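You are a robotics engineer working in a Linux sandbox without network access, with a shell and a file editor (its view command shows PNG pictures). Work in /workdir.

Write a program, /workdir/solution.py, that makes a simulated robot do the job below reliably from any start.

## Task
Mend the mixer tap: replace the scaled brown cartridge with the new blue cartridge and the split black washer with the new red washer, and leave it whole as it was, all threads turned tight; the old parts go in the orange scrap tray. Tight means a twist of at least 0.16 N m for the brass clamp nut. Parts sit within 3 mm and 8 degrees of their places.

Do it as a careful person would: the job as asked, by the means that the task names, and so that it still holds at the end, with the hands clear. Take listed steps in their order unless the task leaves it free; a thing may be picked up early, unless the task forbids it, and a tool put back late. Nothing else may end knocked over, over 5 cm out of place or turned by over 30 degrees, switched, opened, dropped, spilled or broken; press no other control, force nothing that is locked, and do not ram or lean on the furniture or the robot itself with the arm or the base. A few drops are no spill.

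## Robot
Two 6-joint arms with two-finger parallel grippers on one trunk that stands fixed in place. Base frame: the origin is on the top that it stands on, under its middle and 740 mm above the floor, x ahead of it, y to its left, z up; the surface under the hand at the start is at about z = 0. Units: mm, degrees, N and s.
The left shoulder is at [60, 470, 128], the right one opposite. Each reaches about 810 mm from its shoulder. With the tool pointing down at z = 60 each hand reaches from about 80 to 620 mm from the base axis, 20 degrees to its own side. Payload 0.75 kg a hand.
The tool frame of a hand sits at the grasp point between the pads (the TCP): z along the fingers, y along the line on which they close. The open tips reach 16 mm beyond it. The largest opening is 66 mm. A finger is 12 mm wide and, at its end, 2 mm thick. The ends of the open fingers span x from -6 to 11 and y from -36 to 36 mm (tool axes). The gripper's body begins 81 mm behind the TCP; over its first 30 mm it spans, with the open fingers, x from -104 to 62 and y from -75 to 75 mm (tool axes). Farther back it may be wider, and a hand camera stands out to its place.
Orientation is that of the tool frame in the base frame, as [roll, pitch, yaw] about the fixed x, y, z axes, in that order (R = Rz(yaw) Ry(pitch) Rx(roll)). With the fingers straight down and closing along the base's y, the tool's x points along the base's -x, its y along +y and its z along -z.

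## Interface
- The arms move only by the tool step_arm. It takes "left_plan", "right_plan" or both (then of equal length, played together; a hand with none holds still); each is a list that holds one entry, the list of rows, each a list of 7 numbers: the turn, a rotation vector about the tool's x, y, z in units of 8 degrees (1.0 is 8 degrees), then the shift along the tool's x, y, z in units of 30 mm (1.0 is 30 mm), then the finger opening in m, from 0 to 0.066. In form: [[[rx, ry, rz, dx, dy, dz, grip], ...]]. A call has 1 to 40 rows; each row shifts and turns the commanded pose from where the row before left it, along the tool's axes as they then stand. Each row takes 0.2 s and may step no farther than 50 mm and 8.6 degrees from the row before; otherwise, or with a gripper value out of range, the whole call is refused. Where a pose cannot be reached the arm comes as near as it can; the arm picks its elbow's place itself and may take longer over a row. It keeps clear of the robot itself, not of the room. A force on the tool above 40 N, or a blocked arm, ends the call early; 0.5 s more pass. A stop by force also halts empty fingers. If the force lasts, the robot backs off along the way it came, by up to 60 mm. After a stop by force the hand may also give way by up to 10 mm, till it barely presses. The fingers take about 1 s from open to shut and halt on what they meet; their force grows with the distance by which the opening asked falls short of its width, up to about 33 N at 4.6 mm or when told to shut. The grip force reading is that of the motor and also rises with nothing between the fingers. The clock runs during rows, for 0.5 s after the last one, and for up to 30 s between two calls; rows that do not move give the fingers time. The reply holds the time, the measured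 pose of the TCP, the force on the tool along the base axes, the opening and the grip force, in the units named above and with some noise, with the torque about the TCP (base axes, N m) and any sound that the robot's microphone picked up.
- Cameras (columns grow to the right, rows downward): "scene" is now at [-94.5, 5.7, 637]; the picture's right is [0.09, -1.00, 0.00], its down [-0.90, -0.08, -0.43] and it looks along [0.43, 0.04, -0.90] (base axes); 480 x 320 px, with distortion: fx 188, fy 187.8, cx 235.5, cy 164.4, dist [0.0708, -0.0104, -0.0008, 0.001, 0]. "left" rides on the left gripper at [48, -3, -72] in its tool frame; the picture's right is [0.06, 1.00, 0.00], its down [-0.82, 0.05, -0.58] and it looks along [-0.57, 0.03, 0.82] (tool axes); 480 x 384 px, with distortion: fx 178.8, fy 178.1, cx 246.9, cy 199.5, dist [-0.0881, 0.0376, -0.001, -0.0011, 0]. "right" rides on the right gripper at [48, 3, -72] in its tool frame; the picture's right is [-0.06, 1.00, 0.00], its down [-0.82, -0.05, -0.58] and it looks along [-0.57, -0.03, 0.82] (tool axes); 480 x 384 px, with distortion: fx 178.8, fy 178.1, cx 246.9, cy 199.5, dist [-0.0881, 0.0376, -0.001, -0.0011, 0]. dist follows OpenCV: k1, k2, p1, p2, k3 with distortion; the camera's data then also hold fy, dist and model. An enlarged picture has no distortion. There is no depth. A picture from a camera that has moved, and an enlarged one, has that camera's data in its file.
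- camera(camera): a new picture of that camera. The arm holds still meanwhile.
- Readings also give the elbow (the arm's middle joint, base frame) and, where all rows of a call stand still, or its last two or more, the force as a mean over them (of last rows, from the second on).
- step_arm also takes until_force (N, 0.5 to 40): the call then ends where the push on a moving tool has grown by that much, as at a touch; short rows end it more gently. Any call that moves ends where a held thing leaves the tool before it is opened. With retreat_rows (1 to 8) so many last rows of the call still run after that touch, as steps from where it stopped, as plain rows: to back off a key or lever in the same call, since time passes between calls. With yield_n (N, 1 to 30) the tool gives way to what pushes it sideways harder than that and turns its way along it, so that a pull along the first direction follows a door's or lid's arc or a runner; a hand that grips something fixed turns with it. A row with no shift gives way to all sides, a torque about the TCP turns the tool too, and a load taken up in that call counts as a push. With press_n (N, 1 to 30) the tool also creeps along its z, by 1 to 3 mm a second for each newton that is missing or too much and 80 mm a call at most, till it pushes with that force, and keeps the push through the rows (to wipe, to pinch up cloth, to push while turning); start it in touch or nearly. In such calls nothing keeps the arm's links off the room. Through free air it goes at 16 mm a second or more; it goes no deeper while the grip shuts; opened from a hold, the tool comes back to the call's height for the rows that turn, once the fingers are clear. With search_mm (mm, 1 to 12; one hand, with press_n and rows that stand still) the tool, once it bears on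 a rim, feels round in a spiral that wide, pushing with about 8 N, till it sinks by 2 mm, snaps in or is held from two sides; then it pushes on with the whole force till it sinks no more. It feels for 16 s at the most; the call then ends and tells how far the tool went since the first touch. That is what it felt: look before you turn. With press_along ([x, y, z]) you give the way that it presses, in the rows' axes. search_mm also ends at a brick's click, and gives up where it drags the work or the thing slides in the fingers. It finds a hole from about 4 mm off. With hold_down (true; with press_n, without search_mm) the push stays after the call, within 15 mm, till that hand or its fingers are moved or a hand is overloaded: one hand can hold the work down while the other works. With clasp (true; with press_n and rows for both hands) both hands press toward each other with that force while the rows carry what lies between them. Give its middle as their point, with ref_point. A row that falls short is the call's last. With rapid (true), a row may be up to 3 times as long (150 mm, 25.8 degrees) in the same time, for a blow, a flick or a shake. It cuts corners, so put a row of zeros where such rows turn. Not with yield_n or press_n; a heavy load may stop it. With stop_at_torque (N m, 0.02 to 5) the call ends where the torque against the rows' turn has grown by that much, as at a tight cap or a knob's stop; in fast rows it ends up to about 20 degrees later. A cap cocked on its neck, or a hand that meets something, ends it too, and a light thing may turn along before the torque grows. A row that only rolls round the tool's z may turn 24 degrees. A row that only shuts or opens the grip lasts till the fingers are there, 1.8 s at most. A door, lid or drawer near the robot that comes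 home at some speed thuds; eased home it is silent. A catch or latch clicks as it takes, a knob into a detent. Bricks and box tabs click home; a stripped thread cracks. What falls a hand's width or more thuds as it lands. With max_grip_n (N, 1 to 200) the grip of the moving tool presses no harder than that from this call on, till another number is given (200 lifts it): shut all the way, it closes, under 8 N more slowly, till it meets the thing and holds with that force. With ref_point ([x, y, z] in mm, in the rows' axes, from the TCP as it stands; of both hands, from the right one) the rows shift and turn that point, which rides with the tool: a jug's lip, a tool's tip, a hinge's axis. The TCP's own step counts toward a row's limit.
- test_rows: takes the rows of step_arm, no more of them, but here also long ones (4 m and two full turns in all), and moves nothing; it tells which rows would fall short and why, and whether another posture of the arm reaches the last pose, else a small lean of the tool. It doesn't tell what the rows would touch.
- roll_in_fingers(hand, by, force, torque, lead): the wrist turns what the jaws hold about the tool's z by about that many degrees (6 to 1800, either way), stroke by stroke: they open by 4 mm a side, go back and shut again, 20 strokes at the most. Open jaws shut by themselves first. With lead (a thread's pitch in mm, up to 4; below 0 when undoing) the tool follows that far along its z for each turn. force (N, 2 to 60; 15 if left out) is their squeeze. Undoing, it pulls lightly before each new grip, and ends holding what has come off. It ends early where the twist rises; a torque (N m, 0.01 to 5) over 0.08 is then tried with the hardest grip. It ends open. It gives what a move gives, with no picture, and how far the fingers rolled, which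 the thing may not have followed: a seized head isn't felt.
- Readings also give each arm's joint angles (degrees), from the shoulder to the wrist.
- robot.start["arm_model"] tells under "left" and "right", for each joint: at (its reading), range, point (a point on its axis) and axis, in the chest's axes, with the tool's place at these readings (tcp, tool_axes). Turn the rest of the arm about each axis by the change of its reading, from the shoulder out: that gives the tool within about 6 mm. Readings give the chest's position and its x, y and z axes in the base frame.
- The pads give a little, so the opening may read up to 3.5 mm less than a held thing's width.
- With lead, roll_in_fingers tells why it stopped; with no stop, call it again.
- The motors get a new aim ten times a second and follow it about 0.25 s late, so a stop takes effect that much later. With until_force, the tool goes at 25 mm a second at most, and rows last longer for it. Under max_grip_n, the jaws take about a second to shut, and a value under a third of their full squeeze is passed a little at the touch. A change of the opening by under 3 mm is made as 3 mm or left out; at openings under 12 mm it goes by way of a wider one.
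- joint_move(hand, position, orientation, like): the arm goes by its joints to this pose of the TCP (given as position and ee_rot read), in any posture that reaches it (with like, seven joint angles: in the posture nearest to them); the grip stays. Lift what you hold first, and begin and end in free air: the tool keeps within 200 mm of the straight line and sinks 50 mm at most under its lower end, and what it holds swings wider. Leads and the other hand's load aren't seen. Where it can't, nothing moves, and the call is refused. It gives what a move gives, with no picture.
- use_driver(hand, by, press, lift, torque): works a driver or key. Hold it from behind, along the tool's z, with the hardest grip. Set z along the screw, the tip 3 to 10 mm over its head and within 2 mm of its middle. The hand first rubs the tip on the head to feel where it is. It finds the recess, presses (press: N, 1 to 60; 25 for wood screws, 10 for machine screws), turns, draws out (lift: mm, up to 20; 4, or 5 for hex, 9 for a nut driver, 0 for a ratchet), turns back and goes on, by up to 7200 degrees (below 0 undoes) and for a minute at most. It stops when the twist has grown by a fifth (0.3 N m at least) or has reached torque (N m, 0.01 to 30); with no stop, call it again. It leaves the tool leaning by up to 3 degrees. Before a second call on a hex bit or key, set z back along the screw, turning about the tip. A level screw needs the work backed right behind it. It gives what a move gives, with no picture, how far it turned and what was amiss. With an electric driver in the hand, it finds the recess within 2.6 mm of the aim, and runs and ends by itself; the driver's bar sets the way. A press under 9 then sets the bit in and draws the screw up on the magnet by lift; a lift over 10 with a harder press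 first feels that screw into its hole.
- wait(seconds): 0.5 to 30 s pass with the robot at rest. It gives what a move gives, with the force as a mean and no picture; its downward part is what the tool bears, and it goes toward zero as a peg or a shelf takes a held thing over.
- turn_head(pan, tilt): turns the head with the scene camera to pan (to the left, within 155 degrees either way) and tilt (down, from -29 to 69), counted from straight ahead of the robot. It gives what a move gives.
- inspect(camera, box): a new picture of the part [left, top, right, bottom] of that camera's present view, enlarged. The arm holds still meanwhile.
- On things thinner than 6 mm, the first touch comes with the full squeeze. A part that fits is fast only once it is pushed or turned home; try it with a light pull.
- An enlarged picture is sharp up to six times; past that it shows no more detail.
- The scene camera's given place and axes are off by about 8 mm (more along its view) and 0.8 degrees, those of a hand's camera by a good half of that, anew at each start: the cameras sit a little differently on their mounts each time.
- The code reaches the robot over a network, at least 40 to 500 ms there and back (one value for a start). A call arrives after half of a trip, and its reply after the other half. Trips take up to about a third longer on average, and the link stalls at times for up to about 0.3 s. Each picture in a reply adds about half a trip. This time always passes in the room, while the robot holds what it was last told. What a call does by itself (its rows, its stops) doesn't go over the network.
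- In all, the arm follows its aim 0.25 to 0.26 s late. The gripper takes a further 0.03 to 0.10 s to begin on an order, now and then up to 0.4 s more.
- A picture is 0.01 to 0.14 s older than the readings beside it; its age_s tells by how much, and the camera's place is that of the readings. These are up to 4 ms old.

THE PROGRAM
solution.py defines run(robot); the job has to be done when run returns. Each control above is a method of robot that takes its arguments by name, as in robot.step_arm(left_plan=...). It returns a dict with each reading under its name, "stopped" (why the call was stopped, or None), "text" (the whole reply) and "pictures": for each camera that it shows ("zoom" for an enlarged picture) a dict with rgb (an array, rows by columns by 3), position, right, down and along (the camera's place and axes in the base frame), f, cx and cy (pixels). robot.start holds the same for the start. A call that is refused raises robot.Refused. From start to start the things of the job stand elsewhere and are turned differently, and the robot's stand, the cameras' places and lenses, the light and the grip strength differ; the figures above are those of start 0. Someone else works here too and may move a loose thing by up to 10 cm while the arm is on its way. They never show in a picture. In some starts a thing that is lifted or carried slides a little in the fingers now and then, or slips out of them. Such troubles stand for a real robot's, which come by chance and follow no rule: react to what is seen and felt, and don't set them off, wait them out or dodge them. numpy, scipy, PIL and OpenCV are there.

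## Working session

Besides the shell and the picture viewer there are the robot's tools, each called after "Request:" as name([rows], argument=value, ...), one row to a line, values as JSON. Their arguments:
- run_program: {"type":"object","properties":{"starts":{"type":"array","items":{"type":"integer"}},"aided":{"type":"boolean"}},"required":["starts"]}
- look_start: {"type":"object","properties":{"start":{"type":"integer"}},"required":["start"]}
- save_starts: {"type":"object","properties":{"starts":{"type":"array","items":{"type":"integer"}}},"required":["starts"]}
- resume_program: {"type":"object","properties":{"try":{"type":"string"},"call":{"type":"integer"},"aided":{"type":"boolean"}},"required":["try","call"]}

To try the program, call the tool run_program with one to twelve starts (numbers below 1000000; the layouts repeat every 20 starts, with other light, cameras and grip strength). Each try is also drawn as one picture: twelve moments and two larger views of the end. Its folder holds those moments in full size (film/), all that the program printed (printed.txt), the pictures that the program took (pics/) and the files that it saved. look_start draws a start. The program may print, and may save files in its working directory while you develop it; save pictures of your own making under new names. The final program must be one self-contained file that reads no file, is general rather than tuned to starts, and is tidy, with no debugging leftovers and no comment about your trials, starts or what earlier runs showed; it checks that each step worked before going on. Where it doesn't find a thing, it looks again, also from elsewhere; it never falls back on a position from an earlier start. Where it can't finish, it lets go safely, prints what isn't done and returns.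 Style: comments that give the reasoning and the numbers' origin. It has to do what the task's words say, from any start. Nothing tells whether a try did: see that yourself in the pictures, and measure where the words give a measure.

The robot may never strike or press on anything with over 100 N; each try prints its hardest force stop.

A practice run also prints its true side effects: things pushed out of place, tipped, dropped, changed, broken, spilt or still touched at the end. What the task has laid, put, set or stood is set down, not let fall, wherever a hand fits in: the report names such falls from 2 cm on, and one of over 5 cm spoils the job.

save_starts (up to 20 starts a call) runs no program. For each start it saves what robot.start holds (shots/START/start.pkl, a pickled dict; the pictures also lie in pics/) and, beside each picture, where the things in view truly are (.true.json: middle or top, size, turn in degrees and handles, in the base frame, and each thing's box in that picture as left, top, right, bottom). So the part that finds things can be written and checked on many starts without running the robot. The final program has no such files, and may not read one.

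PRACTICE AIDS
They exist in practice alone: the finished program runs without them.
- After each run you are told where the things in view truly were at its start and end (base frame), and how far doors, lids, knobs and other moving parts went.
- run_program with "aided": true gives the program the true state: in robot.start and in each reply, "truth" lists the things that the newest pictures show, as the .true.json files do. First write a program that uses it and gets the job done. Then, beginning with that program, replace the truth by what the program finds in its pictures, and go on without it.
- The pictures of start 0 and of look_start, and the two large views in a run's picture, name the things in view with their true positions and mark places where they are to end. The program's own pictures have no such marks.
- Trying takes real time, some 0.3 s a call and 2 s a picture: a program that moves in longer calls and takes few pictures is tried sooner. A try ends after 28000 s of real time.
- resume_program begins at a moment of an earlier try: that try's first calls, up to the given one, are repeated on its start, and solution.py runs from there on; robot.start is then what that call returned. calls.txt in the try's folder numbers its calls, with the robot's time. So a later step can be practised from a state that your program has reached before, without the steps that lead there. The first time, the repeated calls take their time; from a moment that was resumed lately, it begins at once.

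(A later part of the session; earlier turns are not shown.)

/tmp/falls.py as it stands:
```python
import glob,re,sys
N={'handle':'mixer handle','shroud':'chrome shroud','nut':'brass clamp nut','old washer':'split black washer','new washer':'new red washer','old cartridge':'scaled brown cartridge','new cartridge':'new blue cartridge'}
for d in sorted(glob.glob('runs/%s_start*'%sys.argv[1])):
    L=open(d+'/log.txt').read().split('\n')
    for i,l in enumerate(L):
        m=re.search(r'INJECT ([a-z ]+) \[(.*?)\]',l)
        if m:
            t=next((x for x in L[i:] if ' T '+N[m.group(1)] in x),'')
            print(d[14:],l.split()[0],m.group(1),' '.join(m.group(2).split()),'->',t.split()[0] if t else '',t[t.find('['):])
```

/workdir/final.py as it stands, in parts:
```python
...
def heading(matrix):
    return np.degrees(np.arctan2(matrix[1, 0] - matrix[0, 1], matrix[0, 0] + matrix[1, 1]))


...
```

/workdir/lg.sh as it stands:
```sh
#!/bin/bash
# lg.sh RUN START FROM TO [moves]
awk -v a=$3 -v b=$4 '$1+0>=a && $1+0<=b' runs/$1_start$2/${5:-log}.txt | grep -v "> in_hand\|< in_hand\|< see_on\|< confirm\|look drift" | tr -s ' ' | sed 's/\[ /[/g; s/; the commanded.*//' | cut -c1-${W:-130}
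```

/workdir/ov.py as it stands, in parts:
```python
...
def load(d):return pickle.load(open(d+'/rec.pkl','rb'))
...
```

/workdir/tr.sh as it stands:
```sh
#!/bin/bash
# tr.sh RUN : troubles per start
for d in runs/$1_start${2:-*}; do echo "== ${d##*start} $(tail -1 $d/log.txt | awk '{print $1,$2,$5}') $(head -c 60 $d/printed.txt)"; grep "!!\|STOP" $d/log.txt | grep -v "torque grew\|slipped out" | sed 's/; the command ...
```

Request:
run_program(starts=[21,24,25,27,28,32,33,34,35,36,37,38], aided=true)

```text
start 21: the program ran to its end; ended at 676 s after 553 calls; force stops 0; side effects: none; picture: runs/040_start21/film.png
truly, at the start (base frame, mm): new blue cartridge middle [91.0, -143.0, 41.0], turned 93.0 degrees; new red washer middle [246.0, -264.0, 4.0], turned 54.0 degrees; chrome shroud middle [330.0, -100.0, 108.0], turned -90.0 degrees; mixer handle middle [299.0, -100.0, 145.0], turned -90.0 degrees; scrap tray top [215.0, 119.0, 4.0], turned -61.0 degrees; leaflet middle [545.0, -69.0, 133.0], turned -99.0 degrees; orange scrap tray middle [215.0, 119.0, 13.0], turned -61.0 degrees
truly, at the end (base frame, mm): new blue cartridge middle [18.0, -229.0, 15.0], turned -8.0 degrees; new red washer middle [246.0, -264.0, 4.0], turned 54.0 degrees; brass clamp nut middle [442.0, -353.0, 19.0], turned -148.0 degrees; chrome shroud middle [330.0, -329.0, 22.0], turned -97.0 degrees; mixer handle middle [115.0, -261.0, 11.0], turned -36.0 degrees; scaled brown cartridge middle [227.0, 94.0, 45.0], turned -104.0 degrees; split black washer middle [200.0, 148.0, 8.0], turned -88.0 degrees; scrap tray top [215.0, 118.0, 4.0], turned -61.0 degrees; orange scrap tray middle [215.0, 118.0, 13.0], turned -61.0 degrees
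Stopped, because the fingers did not close on the new cartridge. Not done: fit the new cartridge, fit the new washer, fit the nut, fit the shroud, fit the handle.

start 24: the program ran to its end; ended at 414 s after 282 calls; force stops 0; side effects: none; picture: runs/040_start24/film.png
truly, at the start (base frame, mm): new blue cartridge middle [245.0, -234.0, 41.0], turned 122.0 degrees; new red washer middle [323.0, -104.0, 4.0], turned -51.0 degrees; chrome shroud middle [330.0, 50.0, 108.0], turned -90.0 degrees; mixer handle middle [300.0, 50.0, 145.0], turned -90.0 degrees; scrap tray top [180.0, 213.0, 4.0], turned -63.0 degrees; orange scrap tray middle [180.0, 213.0, 13.0], turned -63.0 degrees; leaflet middle [577.0, 112.0, 133.0], turned -110.0 degrees
truly, at the end (base frame, mm): new blue cartridge middle [245.0, -234.0, 41.0], turned 122.0 degrees; new red washer middle [323.0, -104.0, 4.0], turned -51.0 degrees; brass clamp nut middle [328.0, 52.0, 115.0], turned 147.0 degrees; chrome shroud middle [273.0, 358.0, 22.0], turned -90.0 degrees; mixer handle middle [348.0, 256.0, 11.0], turned -90.0 degrees; scaled brown cartridge middle [328.0, 51.0, 107.0], turned -90.0 degrees; scrap tray top [180.0, 213.0, 4.0], turned -63.0 degrees; orange scrap tray middle [180.0, 213.0, 13.0], turned -63.0 degrees
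Stopped, because the nut is not in sight. Not done: take off the nut, scrap the old washer, scrap the old cartridge, fit the new cartridge, fit the new washer, fit the nut, fit the shroud, fit the handle.

start 25: the program ran to its end; ended at 991 s after 763 calls; force stops 0; side effects: none; picture: runs/040_start25/film.png
truly, at the start (base frame, mm): new blue cartridge middle [101.0, -144.0, 41.0], turned 82.0 degrees; new red washer middle [373.0, -112.0, 4.0], turned -155.0 degrees; chrome shroud middle [330.0, 0.0, 108.0], turned -90.0 degrees; mixer handle middle [299.0, 0.0, 145.0], turned -90.0 degrees; scrap tray top [176.0, 138.0, 4.0], turned -69.0 degrees; orange scrap tray middle [176.0, 138.0, 13.0], turned -69.0 degrees; leaflet middle [529.0, 85.0, 133.0], turned -89.0 degrees
truly, at the end (base frame, mm): new blue cartridge middle [329.0, 0.0, 107.0], turned -90.0 degrees; new red washer middle [330.0, -1.0, 120.0], turned -66.0 degrees; chrome shroud middle [330.0, 0.0, 108.0], turned -90.0 degrees; mixer handle middle [300.0, 0.0, 145.0], turned -91.0 degrees; scaled brown cartridge middle [187.0, 109.0, 45.0], turned -17.0 degrees; split black washer middle [165.0, 166.0, 8.0], turned -167.0 degrees; scrap tray top [176.0, 138.0, 4.0], turned -69.0 degrees; orange scrap tray middle [176.0, 138.0, 13.0], turned -69.0 degrees
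The tap is mended, and the old parts are in the tray.

start 27: the program ran to its end; ended at 2248 s after 2144 calls; force stops 0; side effects: none; picture: runs/040_start27/film.png
truly, at the start (base frame, mm): new blue cartridge middle [237.0, 75.0, 41.0], turned 101.0 degrees; new red washer middle [76.0, -253.0, 4.0], turned 8.0 degrees; chrome shroud middle [180.0, -50.0, 108.0], turned -90.0 degrees; mixer handle middle [149.0, -50.0, 145.0], turned -90.0 degrees; scrap tray top [193.0, 217.0, 4.0], turned -125.0 degrees; leaflet middle [412.0, -37.0, 133.0], turned -94.0 degrees; orange scrap tray middle [193.0, 217.0, 13.0], turned -125.0 degrees
truly, at the end (base frame, mm): new blue cartridge middle [179.0, -50.0, 107.0], turned -90.0 degrees; brass clamp nut middle [180.0, -50.0, 108.0], turned 120.0 degrees; chrome shroud middle [188.0, -42.0, 141.0], turned -87.0 degrees; mixer handle middle [209.0, -318.0, 11.0], turned -90.0 degrees; scaled brown cartridge middle [174.0, 192.0, 45.0], turned -75.0 degrees; split black washer middle [209.0, 242.0, 8.0], turned -31.0 degrees; scrap tray top [193.0, 216.0, 4.0], turned -125.0 degrees; orange scrap tray middle [193.0, 216.0, 13.0], turned -125.0 degrees; leaflet middle [412.0, -37.0, 133.0], turned -94.0 degrees
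Stopped, because there is no room to take the shroud. Not done: fit the shroud, fit the handle.

start 28: the program ran to its end; ended at 1245 s after 953 calls; force stops 0; side effects: none; picture: runs/040_start28/film.png
truly, at the start (base frame, mm): new blue cartridge middle [416.0, -177.0, 41.0], turned 123.0 degrees; new red washer middle [278.0, -239.0, 4.0], turned -155.0 degrees; chrome shroud middle [330.0, -100.0, 108.0], turned -90.0 degrees; mixer handle middle [299.0, -100.0, 145.0], turned -90.0 degrees; scrap tray top [287.0, 160.0, 4.0], turned -74.0 degrees; orange scrap tray middle [287.0, 160.0, 13.0], turned -74.0 degrees; leaflet middle [670.0, -227.0, 133.0], turned -92.0 degrees
truly, at the end (base frame, mm): new red washer middle [329.0, -101.0, 120.0], turned -154.0 degrees; chrome shroud middle [330.0, -100.0, 108.0], turned -94.0 degrees; mixer handle middle [300.0, -101.0, 145.0], turned -89.0 degrees; scaled brown cartridge middle [295.0, 133.0, 45.0], turned -117.0 degrees; split black washer middle [280.0, 189.0, 8.0], turned 180.0 degrees; scrap tray top [287.0, 160.0, 4.0], turned -74.0 degrees; orange scrap tray middle [287.0, 160.0, 13.0], turned -74.0 degrees
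The tap is mended, and the old parts are in the tray.

start 32: the program ran to its end; ended at 360 s after 225 calls; force stops 0; side effects: none; picture: runs/040_start32/film.png
truly, at the start (base frame, mm): new blue cartridge middle [61.0, -126.0, 41.0], turned -164.0 degrees; new red washer middle [80.0, -29.0, 4.0], turned 107.0 degrees; chrome shroud middle [230.0, 0.0, 108.0], turned -90.0 degrees; mixer handle middle [199.0, 0.0, 145.0], turned -90.0 degrees; scrap tray top [162.0, 278.0, 4.0], turned -80.0 degrees; orange scrap tray middle [162.0, 278.0, 13.0], turned -80.0 degrees; leaflet middle [433.0, -40.0, 133.0], turned -99.0 degrees
truly, at the end (base frame, mm): new blue cartridge middle [61.0, -126.0, 41.0], turned -164.0 degrees; new red washer middle [80.0, -29.0, 4.0], turned 107.0 degrees; brass clamp nut middle [230.0, 0.0, 112.0], turned 179.0 degrees; chrome shroud middle [236.0, -315.0, 22.0], turned -90.0 degrees; mixer handle middle [142.0, -215.0, 11.0], turned -89.0 degrees; scaled brown cartridge middle [229.0, -1.0, 107.0], turned -90.0 degrees; split black washer middle [230.0, -1.0, 120.0], turned -90.0 degrees; scrap tray top [162.0, 278.0, 4.0], turned -80.0 degrees; orange scrap tray middle [162.0, 278.0, 13.0], turned -80.0 degrees; leaflet middle [433.0, -40.0, 133.0], turned -99.0 degrees
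Stopped, because it is not clear how the nut lies in the fingers. Not done: take off the nut, scrap the old washer, scrap the old cartridge, fit the new cartridge, fit the new washer, fit the nut, fit the shroud, fit the handle.

start 33: the program ran to its end; ended at 634 s after 445 calls; force stops 0; side effects: mixer cartridge old was dropped, not set down; picture: runs/040_start33/film.png
truly, at the start (base frame, mm): new blue cartridge middle [150.0, -126.0, 41.0], turned -114.0 degrees; new red washer middle [180.0, -229.0, 4.0], turned 1.0 degrees; chrome shroud middle [280.0, -50.0, 108.0], turned -90.0 degrees; mixer handle middle [249.0, -50.0, 145.0], turned -90.0 degrees; scrap tray top [327.0, 245.0, 4.0], turned -94.0 degrees; orange scrap tray middle [327.0, 245.0, 13.0], turned -94.0 degrees; leaflet middle [554.0, -162.0, 133.0], turned -104.0 degrees
truly, at the end (base frame, mm): new blue cartridge middle [150.0, -126.0, 41.0], turned -114.0 degrees; new red washer middle [180.0, -229.0, 4.0], turned 1.0 degrees; brass clamp nut middle [238.0, -321.0, 19.0], turned -174.0 degrees; chrome shroud middle [289.0, -221.0, 22.0], turned -90.0 degrees; mixer handle middle [49.0, -205.0, 11.0], turned -86.0 degrees; scaled brown cartridge middle [291.0, 246.0, 45.0], turned -43.0 degrees; split black washer middle [328.0, 268.0, 8.0], turned -135.0 degrees; scrap tray top [328.0, 244.0, 4.0], turned -94.0 degrees; orange scrap tray middle [328.0, 244.0, 13.0], turned -94.0 degrees; leaflet middle [554.0, -162.0, 133.0], turned -104.0 degrees
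Stopped, because the fingers did not close on the old cartridge. Not done: scrap the old cartridge, fit the new cartridge, fit the new washer, fit the nut, fit the shroud, fit the handle.

start 34: the program ran to its end; ended at 523 s after 430 calls; force stops 4, the hardest at 47 N; side effects: mixer cartridge old was dropped, not set down; picture: runs/040_start34/film.png
truly, at the start (base frame, mm): new blue cartridge middle [234.0, -266.0, 41.0], turned 173.0 degrees; new red washer middle [269.0, -368.0, 4.0], turned -87.0 degrees; chrome shroud middle [230.0, -100.0, 108.0], turned -90.0 degrees; mixer handle middle [199.0, -100.0, 145.0], turned -90.0 degrees; scrap tray top [112.0, 204.0, 4.0], turned -67.0 degrees; leaflet middle [428.0, -218.0, 133.0], turned -86.0 degrees
truly, at the end (base frame, mm): new blue cartridge middle [234.0, -266.0, 41.0], turned 173.0 degrees; new red washer middle [269.0, -368.0, 4.0], turned -87.0 degrees; brass clamp nut middle [152.0, -254.0, 19.0], turned 172.0 degrees; chrome shroud middle [125.0, 31.0, 22.0], turned -92.0 degrees; mixer handle middle [62.0, -205.0, 11.0], turned -89.0 degrees; scaled brown cartridge middle [153.0, 0.0, 16.0], turned 144.0 degrees; split black washer middle [100.0, 229.0, 8.0], turned -104.0 degrees; scrap tray top [112.0, 203.0, 4.0], turned -67.0 degrees; orange scrap tray middle [112.0, 203.0, 13.0], turned -67.0 degrees; leaflet middle [428.0, -218.0, 133.0], turned -86.0 degrees
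Stopped, because the old cartridge has gone from under the hand. Not done: scrap the old cartridge, fit the new cartridge, fit the new washer, fit the nut, fit the shroud, fit the handle.

start 35: the program ran to its end; ended at 641 s after 431 calls; force stops 0; side effects: none; picture: runs/040_start35/film.png
truly, at the start (base frame, mm): new blue cartridge middle [162.0, -269.0, 41.0], turned -73.0 degrees; new red washer middle [319.0, -309.0, 4.0], turned 0.0 degrees; chrome shroud middle [330.0, -50.0, 108.0], turned -90.0 degrees; mixer handle middle [299.0, -50.0, 145.0], turned -90.0 degrees; scrap tray top [286.0, 219.0, 4.0], turned -112.0 degrees; orange scrap tray middle [286.0, 219.0, 13.0], turned -112.0 degrees; leaflet middle [578.0, -180.0, 133.0], turned -80.0 degrees
truly, at the end (base frame, mm): new blue cartridge middle [162.0, -269.0, 41.0], turned -73.0 degrees; new red washer middle [319.0, -309.0, 4.0], turned 0.0 degrees; brass clamp nut middle [334.0, -55.0, 128.0], turned -161.0 degrees; chrome shroud middle [443.0, -391.0, 26.0], turned 85.0 degrees; mixer handle middle [157.0, -148.0, 11.0], turned -89.0 degrees; scaled brown cartridge middle [329.0, -50.0, 107.0], turned -90.0 degrees; scrap tray top [286.0, 219.0, 4.0], turned -112.0 degrees; orange scrap tray middle [286.0, 219.0, 13.0], turned -112.0 degrees; leaflet middle [578.0, -180.0, 133.0], turned -80.0 degrees
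Stopped, because the old washer is not in sight. Not done: scrap the old washer, scrap the old cartridge, fit the new cartridge, fit the new washer, fit the nut, fit the shroud, fit the handle.

start 36: the program ran to its end; ended at 748 s after 634 calls; force stops 0; side effects: none; picture: runs/040_start36/film.png
truly, at the start (base frame, mm): new blue cartridge middle [181.0, -334.0, 41.0], turned -21.0 degrees; new red washer middle [279.0, -288.0, 4.0], turned -41.0 degrees; chrome shroud middle [330.0, -100.0, 108.0], turned -90.0 degrees; mixer handle middle [299.0, -100.0, 145.0], turned -90.0 degrees; scrap tray top [178.0, 145.0, 4.0], turned -89.0 degrees; leaflet middle [555.0, -196.0, 133.0], turned -102.0 degrees
truly, at the end (base frame, mm): chrome shroud middle [330.0, -100.0, 108.0], turned -77.0 degrees; mixer handle middle [299.0, -99.0, 145.0], turned -91.0 degrees; scaled brown cartridge middle [179.0, 115.0, 45.0], turned -41.0 degrees; split black washer middle [178.0, 175.0, 8.0], turned -133.0 degrees; scrap tray top [178.0, 144.0, 4.0], turned -89.0 degrees; orange scrap tray middle [178.0, 144.0, 13.0], turned -89.0 degrees; leaflet middle [555.0, -196.0, 133.0], turned -102.0 degrees
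The tap is mended, and the old parts are in the tray.

start 37: the program ran to its end; ended at 600 s after 521 calls; force stops 0; side effects: none; picture: runs/040_start37/film.png
truly, at the start (base frame, mm): new blue cartridge middle [154.0, -67.0, 41.0], turned -80.0 degrees; new red washer middle [170.0, -262.0, 4.0], turned 0.0 degrees; chrome shroud middle [280.0, 0.0, 108.0], turned -90.0 degrees; mixer handle middle [249.0, 0.0, 145.0], turned -90.0 degrees; scrap tray top [335.0, 186.0, 4.0], turned -126.0 degrees; orange scrap tray middle [335.0, 186.0, 13.0], turned -126.0 degrees; leaflet middle [577.0, 83.0, 133.0], turned -91.0 degrees
truly, at the end (base frame, mm): new blue cartridge middle [250.0, -135.0, 25.0], turned -110.0 degrees; new red washer middle [170.0, -262.0, 4.0], turned 0.0 degrees; brass clamp nut middle [228.0, -377.0, 23.0], turned 33.0 degrees; chrome shroud middle [393.0, -201.0, 22.0], turned -90.0 degrees; mixer handle middle [256.0, -162.0, 11.0], turned -91.0 degrees; scaled brown cartridge middle [316.0, 162.0, 45.0], turned -86.0 degrees; split black washer middle [352.0, 210.0, 8.0], turned -44.0 degrees; scrap tray top [335.0, 186.0, 4.0], turned -126.0 degrees; orange scrap tray middle [335.0, 186.0, 13.0], turned -126.0 degrees
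Stopped, because there is no room to take the new cartridge. Not done: fit the new cartridge, fit the new washer, fit the nut, fit the shroud, fit the handle.

start 38: the program ran to its end; ended at 508 s after 438 calls; force stops 0; side effects: mixer cartridge old was dropped, not set down; picture: runs/040_start38/film.png
truly, at the start (base frame, mm): new blue cartridge middle [320.0, -150.0, 41.0], turned 13.0 degrees; new red washer middle [440.0, 58.0, 4.0], turned -19.0 degrees; chrome shroud middle [330.0, 0.0, 108.0], turned -90.0 degrees; mixer handle middle [299.0, 0.0, 145.0], turned -90.0 degrees; scrap tray top [212.0, 212.0, 4.0], turned -98.0 degrees; orange scrap tray middle [212.0, 212.0, 13.0], turned -98.0 degrees; leaflet middle [636.0, 20.0, 133.0], turned -84.0 degrees
truly, at the end (base frame, mm): new blue cartridge middle [320.0, -150.0, 41.0], turned 13.0 degrees; new red washer middle [440.0, 58.0, 4.0], turned -19.0 degrees; brass clamp nut middle [153.0, 57.0, 19.0], turned 151.0 degrees; chrome shroud middle [410.0, -191.0, 22.0], turned -90.0 degrees; mixer handle middle [189.0, -193.0, 11.0], turned -90.0 degrees; scaled brown cartridge middle [200.0, 276.0, 30.0], turned -60.0 degrees; split black washer middle [218.0, 244.0, 8.0], turned -180.0 degrees; scrap tray top [211.0, 217.0, 4.0], turned -99.0 degrees; orange scrap tray middle [211.0, 217.0, 13.0], turned -99.0 degrees
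Stopped, because the old cartridge is not in sight. Not done: scrap the old cartridge, fit the new cartridge, fit the new washer, fit the nut, fit the shroud, fit the handle.
```

```bash
cd /workdir; W=90 ./tr.sh 040 | grep -v INJ | uniq -f1; python3 /tmp/falls.py 040
```

```text
== 21 553 676 641 Stopped, because the fingers did not close on the new cartri
372 !! pick the fingers did not close on the new cartridge
== 24 282 414 383 Stopped, because the nut is not in sight. Not done: take off
169 !! in_hand Unclear it is not clear how the nut lies in the fingers
237 !! locate the nut is not in sight
== 25 763 990 961 The tap is mended, and the old parts are in the tray.
== 27 2144 2248 1956 Stopped, because there is no room to take the shroud. Not do
450 !! locate the new cartridge is not in sight
1883 !! pick there is no room to take the shroud
== 28 953 1245 1149 The tap is mended, and the old parts are in the tray.
589 !! in_hand Unclear it is not clear how the new cartridge lies in the fingers
== 32 225 360 325 Stopped, because it is not clear how the nut lies in the fin
156 !! in_hand Unclear it is not clear how the nut lies in the fingers
== 33 445 634 648 Stopped, because the fingers did not close on the old cartri
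168 STOP the held thing left the tool
334 !! locate the old cartridge is not in sight
386 !! pick the old cartridge has gone from under the hand
442 !! pick the fingers did not close on the old cartridge
== 34 430 523 582 Stopped, because the old cartridge has gone from under the h
80 STOP the force on the tool passed its limit at 45 N
80 !! put the right arm was stopped on its way
82 !! in_hand Unclear it is not clear how the shroud lies in the fingers
89 STOP the force on the tool passed its limit at 47 N
89 !! put the right arm was stopped on its way
91 !! in_hand Unclear it is not clear how the shroud lies in the fingers
98 STOP the force on the tool passed its limit at 40 N
98 !! put the right arm was stopped on its way
100 !! in_hand Unclear it is not clear how the shroud lies in the fingers
107 STOP the force on the tool passed its limit at 40 N
107 !! put the right arm was stopped on its way
109 !! in_hand Unclear it is not clear how the shroud lies in the fingers
345 !! pick there is no room to take the old cartridge
405 !! pick the old cartridge has gone from under the hand
== 35 431 640 591 Stopped, because the old washer is not in sight. Not done: s
237 !! see_seated the old washer is not seen on the tap
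284 !! locate the old washer is not in sight
== 36 634 748 787 The tap is mended, and the old parts are in the tray.
== 37 521 600 639 Stopped, because there is no room to take the new cartridge.
180 !! locate the nut is not in sight
384 !! locate the new cartridge is not in sight
434 !! pick there is no room to take the new cartridge
== 38 438 508 538 Stopped, because the old cartridge is not in sight. Not done
160 !! in_hand Unclear it is not clear how the nut lies in the fingers
299 !! locate the old cartridge is not in sight
21 305 new cartridge 163.1 -124.1 207.0 -> 311 [18.0, -229.0, 15.0] y -8.0 t 98 [-7.0, 37.0]
24 138 nut 334.3 57.9 205.3 -> 144 [328.0, 57.0, 128.0] y 167.0 t 29 [97.0, 159.0]
24 193 nut 354.7 137.4 199.5 -> 199 [328.0, 52.0, 115.0] y 147.0 t 10 [91.0, 139.0]
25 220 old cartridge 189.1 100.6 77.2 -> 230 [365.0, 178.0, 15.0] y 115.0 t 90 [-2.0, 32.0]
25 265 old cartridge 359.0 170.6 42.9 -> 271 [365.0, 178.0, 14.0] y 115.0 t 90 [-8.0, 36.0]
25 291 old cartridge 358.4 172.8 48.3 -> 297 [364.0, 180.0, 14.0] y 115.0 t 90 [-8.0, 36.0]
27 1626 nut 351.3 -334.8 44.2 -> 1628 [349.0, -331.0, 20.0] y 135.0 t 0 [1.0, 40.0]
27 1725 shroud 184.6 -48.2 185.0 -> 1731 [188.0, -42.0, 141.0] y -87.0 t 27 [105.0, 177.0]
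28 84 shroud 331.1 -103.0 123.6 -> 87 [332.0, -99.0, 191.0] y -90.0 t 3 [167.0, 214.0]
28 324 new cartridge 331.1 -101.9 163.9 -> 331 [497.0, -115.0, 14.0] y -117.0 t 90 [-8.0, 36.0]
28 394 new cartridge 459.4 -71.9 33.1 -> 408 [468.0, -41.0, 14.0] y 165.0 t 90 [-8.0, 36.0]
32 130 nut 241.7 -8.9 203.7 -> 136 [230.0, -3.0, 115.0] y 174.0 t 9 [91.0, 139.0]
33 224 old cartridge 285.3 -48.1 143.3 -> 232 [278.0, -50.0, 114.0] y -90.0 t 1 [72.0, 155.0]
33 284 old cartridge 325.6 210.8 133.7 -> 290 [292.0, 246.0, 45.0] y -43.0 t 0 [4.0, 86.0]
34 76 shroud 134.0 31.9 54.8 -> 81 [140.0, 29.0, 23.0] y -86.0 t 1 [0.0, 46.0]
34 114 shroud 129.6 30.7 40.0 -> 125 [140.0, 23.0, 22.0] y -89.0 t 0 [0.0, 45.0]
34 281 old cartridge 169.6 139.5 205.2 -> 289 [153.0, 0.0, 16.0] y 144.0 t 90 [-4.0, 37.0]
35 76 shroud 325.6 -45.5 172.8 -> 82 [330.0, -50.0, 110.0] y -97.0 t 0 [87.0, 132.0]
35 97 shroud 275.8 -181.8 207.2 -> 103 [443.0, -391.0, 26.0] y 85.0 t 90 [-6.0, 59.0]
35 198 nut 293.4 -136.4 203.8 -> 203 [334.0, -55.0, 128.0] y -161.0 t 26 [98.0, 159.0]
36 75 shroud 124.1 -102.7 50.4 -> 81 [173.0, -149.0, 22.0] y -90.0 t 0 [0.0, 45.0]
36 510 shroud 330.3 -92.0 183.0 -> 517 [330.0, -100.0, 110.0] y -77.0 t 0 [87.0, 132.0]
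37 140 nut 135.8 -137.2 209.7 -> 151 [228.0, -377.0, 23.0] y 33.0 t 90 [-6.0, 51.0]
37 262 old cartridge 324.4 167.7 92.1 -> 268 [316.0, 162.0, 45.0] y -89.0 t 0 [4.0, 86.0]
37 324 new cartridge 150.2 -66.9 205.6 -> 330 [250.0, -135.0, 25.0] y -110.0 t 76 [-6.0, 57.0]
38 138 nut 334.8 1.6 209.0 -> 144 [331.0, 3.0, 115.0] y 158.0 t 9 [92.0, 138.0]
38 251 old cartridge 212.4 193.2 201.6 -> 257 [200.0, 276.0, 30.0] y -60.0 t 73 [-1.0, 61.0]
```

```bash
cd /workdir; export W=120; F='<\|!! [a-z_]* Trouble the .* slipped\|> take_off\|> park\|> free_h'; grep "> pick\|> put\|!! " runs/040_start27/log.txt | awk '$1>380 && $1<900' | tr -s ' ' | cut -c1-110 | head -24; ./lg.sh 040 27 385 425 | grep -v "$F\|push" | head -30; echo;  ./lg.sh 040 32 130 172 | grep -v "$F\|push"
```

```text
 450 531 !! locate Trouble the new cartridge is not in sight
 450 531 !! fetch Trouble the new cartridge is not in sight
 450 531 !! fit_cartridge Trouble the new cartridge is not in sight
 834 909 !! locate Trouble the new cartridge is not in sight
 834 909 !! fetch Trouble the new cartridge is not in sight
 834 909 !! fit_cartridge Trouble the new cartridge is not in sight
 386 473 T brass clamp nut [350.0, -331.0, 19.0] y 133.0 t 0 [0.0, 39.0]
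 393 473 > confirm r new cartridge P[234.6 76.5 0.0] y-180 t0.0 m776.67
 396 479 fit#93 s0.71 P[236.1 74.3 0.1] y-180 t0.4 m0.77 d [-0.1 -0.6 0.1] rot [-0.4 -0.1 0.0]
 397 479 fit#94 s0.21 P[185.8 68.0 14.4] y7 t90.0 m0.15 d [0.9 -8.5 -0.6] rot [-0.0 -0.0 6.9]
 397 479 fit#95 s0.15 P[185.9 67.7 14.0] y7 t90.0 m0.16 d [0.1 -0.2 -0.4] rot [-0.0 -0.0 0.2]
 397 479 fit#96 s0.97 P[235.8 74.9 0.2] y-168 t0.0 m1.00 d [0.2 -0.1 0.1] rot [0.0 0.0 -0.4]
 397 479 > front_of_cartridge r P[236.0 74.6 0.1] y-168 t0.0 m0.77
 399 482 fit#97 s0.79 P[235.6 74.9 0.3] y-168 t0.6 m0.87 d [-0.4 0.3 0.2] rot [-0.6 -0.0 -0.0]
 399 482 fit#98 s0.97 P[235.4 75.9 0.5] y-168 t0.0 m0.97 d [0.2 -0.1 0.2] rot [0.0 0.0 -0.4]
 399 482 search#99 P[236.2 74.7 0.3] y102 t0.0 m0.12
 412 494 fit#100 s0.78 P[235.8 73.7 0.1] y-168 t0.4 m0.89 d [0.3 -1.6 -0.2] rot [-0.4 -0.2 0.0]
 412 494 fit#101 s0.99 P[235.5 74.3 0.2] y-168 t0.0 m1.00 d [0.1 -0.1 0.1] rot [0.0 0.0 -0.0]
 412 494 search#102 P[235.7 73.4 0.1] y-78 t0.0 m-0.04
 415 498 fit#103 s0.80 P[236.7 74.6 -0.1] y-168 t0.3 m0.94 d [1.0 0.6 -0.2] rot [-0.1 -0.3 -0.0]
 415 498 fit#104 s0.95 P[236.3 74.6 -0.0] y-169 t0.0 m1.00 d [0.1 -0.0 0.1] rot [0.0 0.0 -0.1]
 415 498 search#105 P[236.9 75.0 -0.1] y-79 t0.0 m0.08

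 130 231 !! INJECT nut [241.7 -8.9 203.7] park:nut/stand_by:/put:
 133 237 > seek_on_tap r nut
 136 240 T brass clamp nut [230.0, -3.0, 115.0] y 174.0 t 9 [91.0, 139.0]
 136 240 T scaled brown cartridge [229.0, -1.0, 107.0] y -90.0 t 1 [66.0, 149.0]
 136 240 T split black washer [230.0, -2.0, 120.0] y -90.0 t 1 [116.0, 125.0]
 136 240 fit#15 s0.84 P[235.9 -6.4 95.1] y179 t8.4 m0.79 d [-2.1 -1.0 0.5] rot [-2.0 2.7 -1.1]
 140 245 fit#16 s0.73 P[235.9 -6.4 95.3] y179 t8.8 m0.89 d [-0.1 0.0 0.2] rot [0.2 0.7 -0.1]
 140 245 > unscrew r P[235.9 -6.4 95.3] y179 t8.8 m0.00
 155 265 shut r 42.8 at [238.8 -6.1 120.1] yaw -0
 156 265 T brass clamp nut [230.0, 0.0, 114.0] y 180.0 t 2 [93.0, 134.0]
 156 265 fit#17 s0.00 P[234.9 -1.3 94.1] y179 t8.8 m0.39 d [-1.0 3.3 -1.2] rot [-0.1 -0.0 -0.1]
 156 265 !! in_hand Unclear it is not clear how the nut lies in the fingers
 156 265 !! unscrew Unclear it is not clear how the nut lies in the fingers
 156 265 !! take_off Unclear it is not clear how the nut lies in the fingers
 156 265 !! park Unclear it is not clear how the nut lies in the fingers
 159 271 > seek_on_tap r nut
 162 274 T brass clamp nut [230.0, 0.0, 112.0] y 180.0 t 0 [93.0, 132.0]
 162 274 T split black washer [230.0, -1.0, 120.0] y -90.0 t 1 [116.0, 124.0]
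 162 274 fit#18 s0.92 P[243.1 -10.2 94.8] y177 t13.5 m0.71 d [2.0 -1.4 0.3] rot [-1.1 -3.4 -3.3]
 166 279 fit#19 s0.62 P[246.4 -11.4 96.6] y174 t16.7 m0.58 d [3.2 -1.3 1.7] rot [-0.9 -3.1 -2.4]
 166 279 > unscrew r P[246.4 -11.4 96.6] y174 t16.7 m0.00
```

```bash
cd /workdir; python3 - <<'E'
import pickle,numpy as np,sys
sys.path.insert(0,'/workdir')
from final import heading
for d in ('040_start27','039_start27','036_start7'):
    R=pickle.load(open('runs/%s/rec.pkl'%d,'rb'));n=0;o=[]
    for k,r in enumerate(R):
        if r['path'].endswith('front_of_cartridge:/search'):
            s=r['v']['p']-r['pose']['p'];n+=1
            o.append('#%d az%.0f el%.0f y%.0f m%.2f'%(k,np.degrees(np.arctan2(s[1],s[0])),np.degrees(np.arctan2(s[2]-38,np.hypot(*s[:2]))),heading(r['pose']['R']),r['pose']['match']))
    print(d,n,' | '.join(o[:8]),'...',' | '.join(o[-7:]) if n>8 else '')
E
grep "front_of_cartridge [lr]" runs/040_start27/log.txt | awk '{print $5}' | uniq -c
```

```text
040_start27 128 #33 az155 el69 y101 m0.11 | #36 az-160 el74 y-78 m-0.02 | #39 az-125 el68 y-78 m0.09 | #42 az-101 el70 y-169 m0.26 | #45 az-163 el68 y-168 m-0.08 | #48 az-127 el70 y-78 m0.08 | #55 az157 el70 y101 m0.10 | #58 az-146 el74 y-78 m0.28 ... #499 az-155 el73 y-79 m0.26 | #502 az-126 el67 y-79 m0.07 | #505 az-103 el70 y-169 m0.25 | #508 az-165 el68 y-78 m-0.03 | #511 az-126 el70 y-78 m0.09 | #518 az-56 el71 y12 m0.33 | #521 az-42 el67 y11 m0.64
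039_start27 14 #42 az155 el69 y101 m0.11 | #45 az-160 el74 y-78 m-0.06 | #48 az-126 el67 y-78 m0.09 | #51 az-100 el70 y-169 m0.27 | #54 az-168 el66 y-168 m-0.04 | #57 az-129 el70 y-79 m0.06 | #64 az156 el68 y102 m0.12 | #67 az-157 el74 y-78 m-0.04 ... #67 az-157 el74 y-78 m-0.04 | #70 az-124 el68 y-79 m0.09 | #73 az-96 el71 y-169 m0.24 | #76 az-166 el67 y-78 m-0.02 | #79 az-126 el70 y-79 m0.08 | #86 az-53 el72 y11 m0.34 | #89 az-42 el67 y11 m0.65
036_start7 14 #33 az159 el69 y101 m0.13 | #36 az-152 el75 y-79 m0.25 | #39 az-124 el69 y-169 m0.09 | #42 az-101 el71 y-169 m0.26 | #45 az-164 el68 y-169 m0.05 | #48 az-130 el72 y-79 m0.07 | #55 az160 el69 y101 m0.15 | #58 az-151 el74 y-79 m0.24 ... #58 az-151 el74 y-79 m0.24 | #61 az-123 el68 y-79 m0.08 | #64 az-102 el72 y-169 m0.26 | #67 az-163 el68 y-169 m0.03 | #70 az-120 el72 y-169 m0.06 | #77 az-58 el73 y11 m0.26 | #80 az-39 el67 y11 m0.65
     24 r
```

```bash
cd /workdir && ls && wc -l s*.py dev.py final.py && cat mk.sh && cat s1_arm.py
```

```text
__pycache__
a2.py
b1.py
b2.py
b3.py
body.py
dev.py
devlog.py
dims.py
dv.py
ed.py
final.py
lg.sh
lib1.py
mk.sh
mont.py
off.py
old
ov.py
pics
pre.py
runs
s1_arm.py
s2_view.py
s3_parts.py
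s4_room.py
s5_bench.py
s6_job.py
sh.py
shots
sl.sh
solution.py
start0
t1.py
t2.py
tr.sh
   272 s1_arm.py
   305 s2_view.py
   122 s3_parts.py
    78 s4_room.py
   465 s5_bench.py
   369 s6_job.py
     7 sh.py
  1714 solution.py
   103 dev.py
  1611 final.py
  5046 total
#!/bin/bash
cd /workdir; cat s1_arm.py s2_view.py s3_parts.py s4_room.py s5_bench.py s6_job.py > final.py
if [ "$1" = final ]; then cp final.py solution.py; else cat final.py dev.py > solution.py; fi
python3 -m py_compile solution.py && python3 -m pyflakes final.py 2>/dev/null; true
import cv2
import numpy as np
from scipy.ndimage import map_coordinates
from scipy.optimize import least_squares
from scipy.spatial import cKDTree
from scipy.spatial.transform import Rotation

# Lengths are in mm, angles in degrees, forces in N and torques in N m throughout.
UP = np.array([0.0, 0.0, 1.0])
FINGERS_DOWN = np.diag([-1.0, 1.0, -1.0])
TIP = 16.0                                    # the fingertips reach this far beyond the TCP
PAD_X = 3.2                                   # the middle of the fingertips along the tool's x
WIDE = 66.0                                   # largest opening
CRUISE = 205.0                                # at this height of the TCP a held part clears the tap
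FIRM = 200                                    # this limit on the grip force lifts it


class Trouble(Exception):
    """A step did not work."""


class Unclear(Trouble):
    """The picture does not show how a part lies in the fingers."""


def turn(vector):
    return Rotation.from_rotvec(vector, degrees=True).as_matrix()


def angles(matrix):
    return Rotation.from_matrix(matrix).as_rotvec(degrees=True)


def spin(yaw):
    return turn(UP * yaw)


def upright(yaw):
    """Tool axes with the fingers straight down, turned by yaw about the vertical."""
    return spin(yaw) @ FINGERS_DOWN


def heading(matrix):
    return np.degrees(np.arctan2(matrix[1, 0] - matrix[0, 1], matrix[0, 0] + matrix[1, 1]))


def wrap(angle):
    return (angle + 180.0) % 360.0 - 180.0


def at_height(point, z):
    return np.array([point[0], point[1], z], float)


# ---------------------------------------------------------------------------------------------
# The arms
# ---------------------------------------------------------------------------------------------

class Arm:
    """One arm, steered in joint space so that its friction and softness can be allowed for.

    Places are kept as the motors read them, which is repeatable to about 0.5 mm. The axes of the
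    hand are corrected by `skew` (offsets of the three wrist joints) and the camera's seat on the
    hand by `eye_R` and `eye_p`; all are measured with the hand camera before the work begins.
    """

    JOINTS = [0, 1, 3, 4, 5, 6]               # the readings list a seventh joint that never moves
    PLAY = np.array([0.2, 0.78, 0.28, 0.17, 0.22, 0.25])   # by which friction makes a joint trail
    STIFFNESS = np.array([43.0, 265.0, 227.0, 10.0, 37.0, 10.0])   # of the joints, N m per radian
    NEAR_ENOUGH = np.array([0.03, 0.03, 0.04, 0.1, 0.1, 0.15])     # about 0.3 mm at the fingertips
    HAND = 200.0                              # from the wrist to the TCP
    STRETCH = 597.0                           # shoulder to wrist; the arm is straight at 606
    # The joints' ranges less a margin; the wrist also stays bent, as it locks up when straight.
    LEAST, MOST = np.array([[-168, -98, 8, -100, 15, -168], [168, 65, 172, 100, 120, 168]])

    def __init__(self, robot, side):
        self.robot, self.side = robot, side
        start = robot.start
        model, chest = start["arm_model"][side], np.array(start["chest position"])
        self.model_q = np.array(model["at"])[self.JOINTS]
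        self.points = np.array(model["point"])[self.JOINTS] + chest
        self.axes = np.array(model["axis"])[self.JOINTS]
        self.axes /= np.linalg.norm(self.axes, axis=1)[:, None]
        self.model_p = np.array(model["tcp"]) + chest
        self.model_R = Rotation.from_matrix(np.array(model["tool_axes"]).T).as_matrix()
        self.shoulder = self.points[1]
        self.way = self.axes[0][2]            # the left arm counts its turns the other way round
        self.skew = np.zeros(6)
        self.snapped = False                  # set when a push fit is heard to snap home
        self.read(start)
        self.aim = self.q.copy()              # the joint command, as far as it can be known
        self.grip, self.squeeze = WIDE, FIRM
        self.holding = None
        self.lens = start["pictures"][side]
        self.lens_R = self.read_R.T @ camera_axes(self.lens)
        self.lens_p = np.array([47.4, -2.7 * np.sign(self.shoulder[1]), -71.3])
        # Pictures and readings place the hand up to 1 mm apart, always the same way.
        self.lens_shift = np.array(self.lens["position"]) - self.read_R @ self.lens_p - self.p
        self.eye_R, self.eye_p = self.lens_R, self.lens_p

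    def chain(self, q):
        """TCP, tool axes and Jacobian (per degree) at the joint readings q."""
        R, shift, axes, points = np.eye(3), np.zeros(3), [], []
        for step, axis, point in zip(turn(self.axes * (q - self.model_q)[:, None]),
                                     self.axes, self.points):
            axes.append(R @ axis)
            points.append(R @ point + shift)
            shift = shift + R @ (point - step @ point)
            R = R @ step
        p, axes = R @ self.model_p + shift, np.array(axes)
        return p, R @ self.model_R, np.r_[np.radians(np.cross(axes, p - np.array(points))).T, axes.T]

    def joints_for(self, p, R, q, skew):
        for _ in range(40):
            here, _, jacobian = self.chain(q)
            error = np.r_[p - here, angles(R @ self.chain(q + skew)[1].T)]
            if np.abs(error).max() < 0.005:
                break
            step = np.linalg.solve(jacobian, error)
            q = q + step * min(1.0, 15.0 / np.abs(step).max())
        return np.r_[q[:5], wrap(q[5])]

    def note_pose(self, p, read_R, rough_q):
        self.p, self.read_R = p, read_R
        self.q = self.joints_for(p, read_R, rough_q, 0.0)
        self.R = self.chain(self.q + self.skew)[1]
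        self.pose = Pose(p, self.R)
        self.yaw = heading(self.R @ FINGERS_DOWN)

    def read(self, reply):
        side = self.side
        self.note_pose(np.array(reply[side + "_position"], float),
                       Rotation.from_euler("xyz", reply[side + "_ee_rot"], degrees=True).as_matrix(),
                       np.array(reply[side + "_joint angles"], float)[self.JOINTS])
        self.force = np.array(reply[side + "_force"], float)
        self.twist = reply[side + "_moment"][2]
        self.opening = reply[side + "_opening"]
        self.stopped = reply["stopped"]
        self.snapped |= any("snap" in line for line in reply["text"].splitlines() if "heard" in line)

    def overreach(self, p, R=FINGERS_DOWN):
        """By how much the wrist would have to lie too far from the shoulder (below 0: in reach)."""
        axis = (self.read_R @ self.R.T @ R)[:, 2]
        return np.linalg.norm(p - self.HAND * axis - self.shoulder) - self.STRETCH

    def in_reach(self, p, R):
        """R, leant away from the shoulder by as little as it takes to reach p."""
        across = np.cross(p - self.shoulder, UP)
        step = turn(0.25 * across / np.linalg.norm(across))
        for _ in range(160):
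            if self.overreach(p, R) <= 0:
                return R
            R = step @ R
        raise Trouble("a place is out of the %s arm's reach" % self.side)

    def reaches(self, p, R):
        """Whether the joints get the hand there, and to the cruising height above it.

        At full stretch short moves end up to 5 mm off, which is too much just over the table.
        """
        if self.overreach(p, R) > (0 if p[2] > 80 else -10):
            return False
        bearing = np.degrees(np.arctan2(p[1] - self.shoulder[1], p[0] - self.shoulder[0]))
        q = np.array([bearing * self.way, 20, 80, 0, 70, (bearing - heading(R @ FINGERS_DOWN)) * self.way])
        for place in (p, at_height(p, CRUISE)):
            q = self.joints_for(place, self.in_reach(place, R), q, self.skew)
            if (q < self.LEAST).any() or (q > self.MOST).any():
                return False
        return True

    def send(self, rows, **options):
        """Plays rows; a stop leaves the command where the arm has got to."""
        while rows:
            self.read(self.robot.step_arm(**{self.side + "_plan": [rows[:40]]}, **options))
            rows = rows[40:]
            if self.stopped:
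                self.aim = self.q.copy()
                if "left the tool" in self.stopped:               # time for the fingers to shut
                    self.read({**self.robot.wait(seconds=1.5), "stopped": self.stopped})
                break
        if self.holding and self.opening < self.holding.least_width:
            part, self.holding = self.holding, None
            part.pose, part.sure, part.on_tap = Pose(at_height(self.p, 0)), False, False
            raise Trouble("the %s slipped out of the fingers" % part.name)

    def rows_to(self, q, pace):
        """Rows along the straight line from the present command to the joint command q."""
        (p, R, _), (end, end_R, _) = self.chain(self.aim), self.chain(q)
        # The hand turns the way that the last joint's range allows, which may be the long way.
        rough = (q[0] - self.aim[0] - q[5] + self.aim[5]) * self.way
        swing = rough + wrap(heading(end_R @ R.T) - rough)
        lean, first = angles(spin(-swing) @ end_R @ R.T), R
        count = int(max(np.linalg.norm(end - p) / pace, (abs(swing) + np.linalg.norm(lean)) / 8)) + 1
        rows = []
        for k in range(1, count + 1):
            next_R = spin(swing * k / count) @ turn(lean * k / count) @ first
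            rows.append([*(angles(R.T @ next_R) / 8), *(R.T @ (end - p) / count / 30),
                         self.grip / 1000])
            R = next_R
        return [[float(value) for value in row] for row in rows]

    def still(self, count):
        return [[0.0] * 6 + [self.grip / 1000]] * count

    def move(self, p, yaw=None, pace=30.0, push=None, dare=0.85):
        """One straight move, pace mm a row. yaw is a heading or a full set of tool axes.

        Each joint that has to turn is commanded further by its play. With push (the hand touches
        something) it is also commanded further by what that downward force bends it, so that the
        hand presses straight and does not tip.
        """
        p = np.array(p, float)
        yaw = self.R if yaw is None else yaw
        R = self.in_reach(p, upright(yaw) if np.ndim(yaw) == 0 else yaw)
        before = self.q
        seed = np.r_[before[:5], before[5] + wrap(self.yaw - heading(R @ FINGERS_DOWN)) * self.way]
        goal = self.joints_for(p, R, seed, self.skew)
        jacobian = self.chain(goal)[2]
        lag = np.clip(self.aim - before, -self.PLAY, self.PLAY)
        rate = np.linalg.solve(jacobian, np.r_[p - self.p, angles(R @ self.R.T)])
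        rate[5] = goal[5] - before[5]
        way = np.sign(rate)
        needed = np.maximum(np.abs(goal - before), np.abs(rate)) > self.NEAR_ENOUGH
        aim = np.where(needed, goal + way * np.maximum(way * lag, dare * self.PLAY), before + lag)
        if push:
            aim = aim - np.degrees(np.degrees(jacobian[2]) / 1000 * push / self.STIFFNESS)
        rows = self.rows_to(aim, pace) + self.still(0 if push is None else 1)
        self.aim = aim
        self.send(rows)
        if push is None:
            if self.stopped:
                raise Trouble("the %s arm was stopped on its way" % self.side)
            # In free air whatever exceeds the play is sag, so the believed command drops it.
            gone = self.q - before
            sliding = (np.abs(gone) > 0.4 * self.PLAY) & (gone * way > 0)
            self.aim = self.q + np.where(sliding, way * self.PLAY,
                                         np.clip(aim - self.q, -self.PLAY, self.PLAY))

    def settle(self, p, yaw=None, within=0.6, pace=30.0):
        """Moves until the hand is that near p sideways; the height may be off 2.5 times as much."""
        yaw = self.R if yaw is None else yaw
        R = self.in_reach(p, upright(yaw) if np.ndim(yaw) == 0 else yaw)
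        for attempt in range(10):
            off = np.abs((self.p - p) * [1, 1, 0.4]).max()
            if off < within and np.abs(angles(R @ self.R.T)).max() < 0.3 + within / 3:
                return
            self.move(p, R, pace, dare=0.85 if attempt == 0 else 0.55)

    def line_up(self, p, R):
        """Comes down onto p by short moves, so that no joint has to turn back to go on down."""
        for _ in range(3):
            self.settle(p + UP * 9, R, 0.8)
            for height in (4, 0):
                self.move(p + UP * height, R, pace=4)
            if np.hypot(*(self.p - p)[:2]) < 0.7:
                return

    def fingers(self, opening, force=None):
        """Opens or shuts. The command first comes back to where the hand is, or it would creep on."""
        rows = self.rows_to(self.q, 10.0)
        self.aim, self.grip, self.squeeze = self.q.copy(), opening, force or self.squeeze
        self.send(rows + self.still(2), max_grip_n=self.squeeze)

    def look(self, points=None):
        """An enlarged picture of these points, or the camera's whole view."""
        box = frame(self.lens, self.R @ self.eye_R, self.p + self.R @ self.eye_p, points)
        picture = self.robot.inspect(camera=self.side, box=box)["pictures"]["zoom"]
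        read_R = camera_axes(picture) @ self.lens_R.T   # the picture tells where the hand is by now
        self.note_pose(np.array(picture["position"]) - read_R @ self.lens_p - self.lens_shift, read_R, self.q)
        return View(picture, self.R @ self.eye_R, self.p + self.R @ self.eye_p, self)
```

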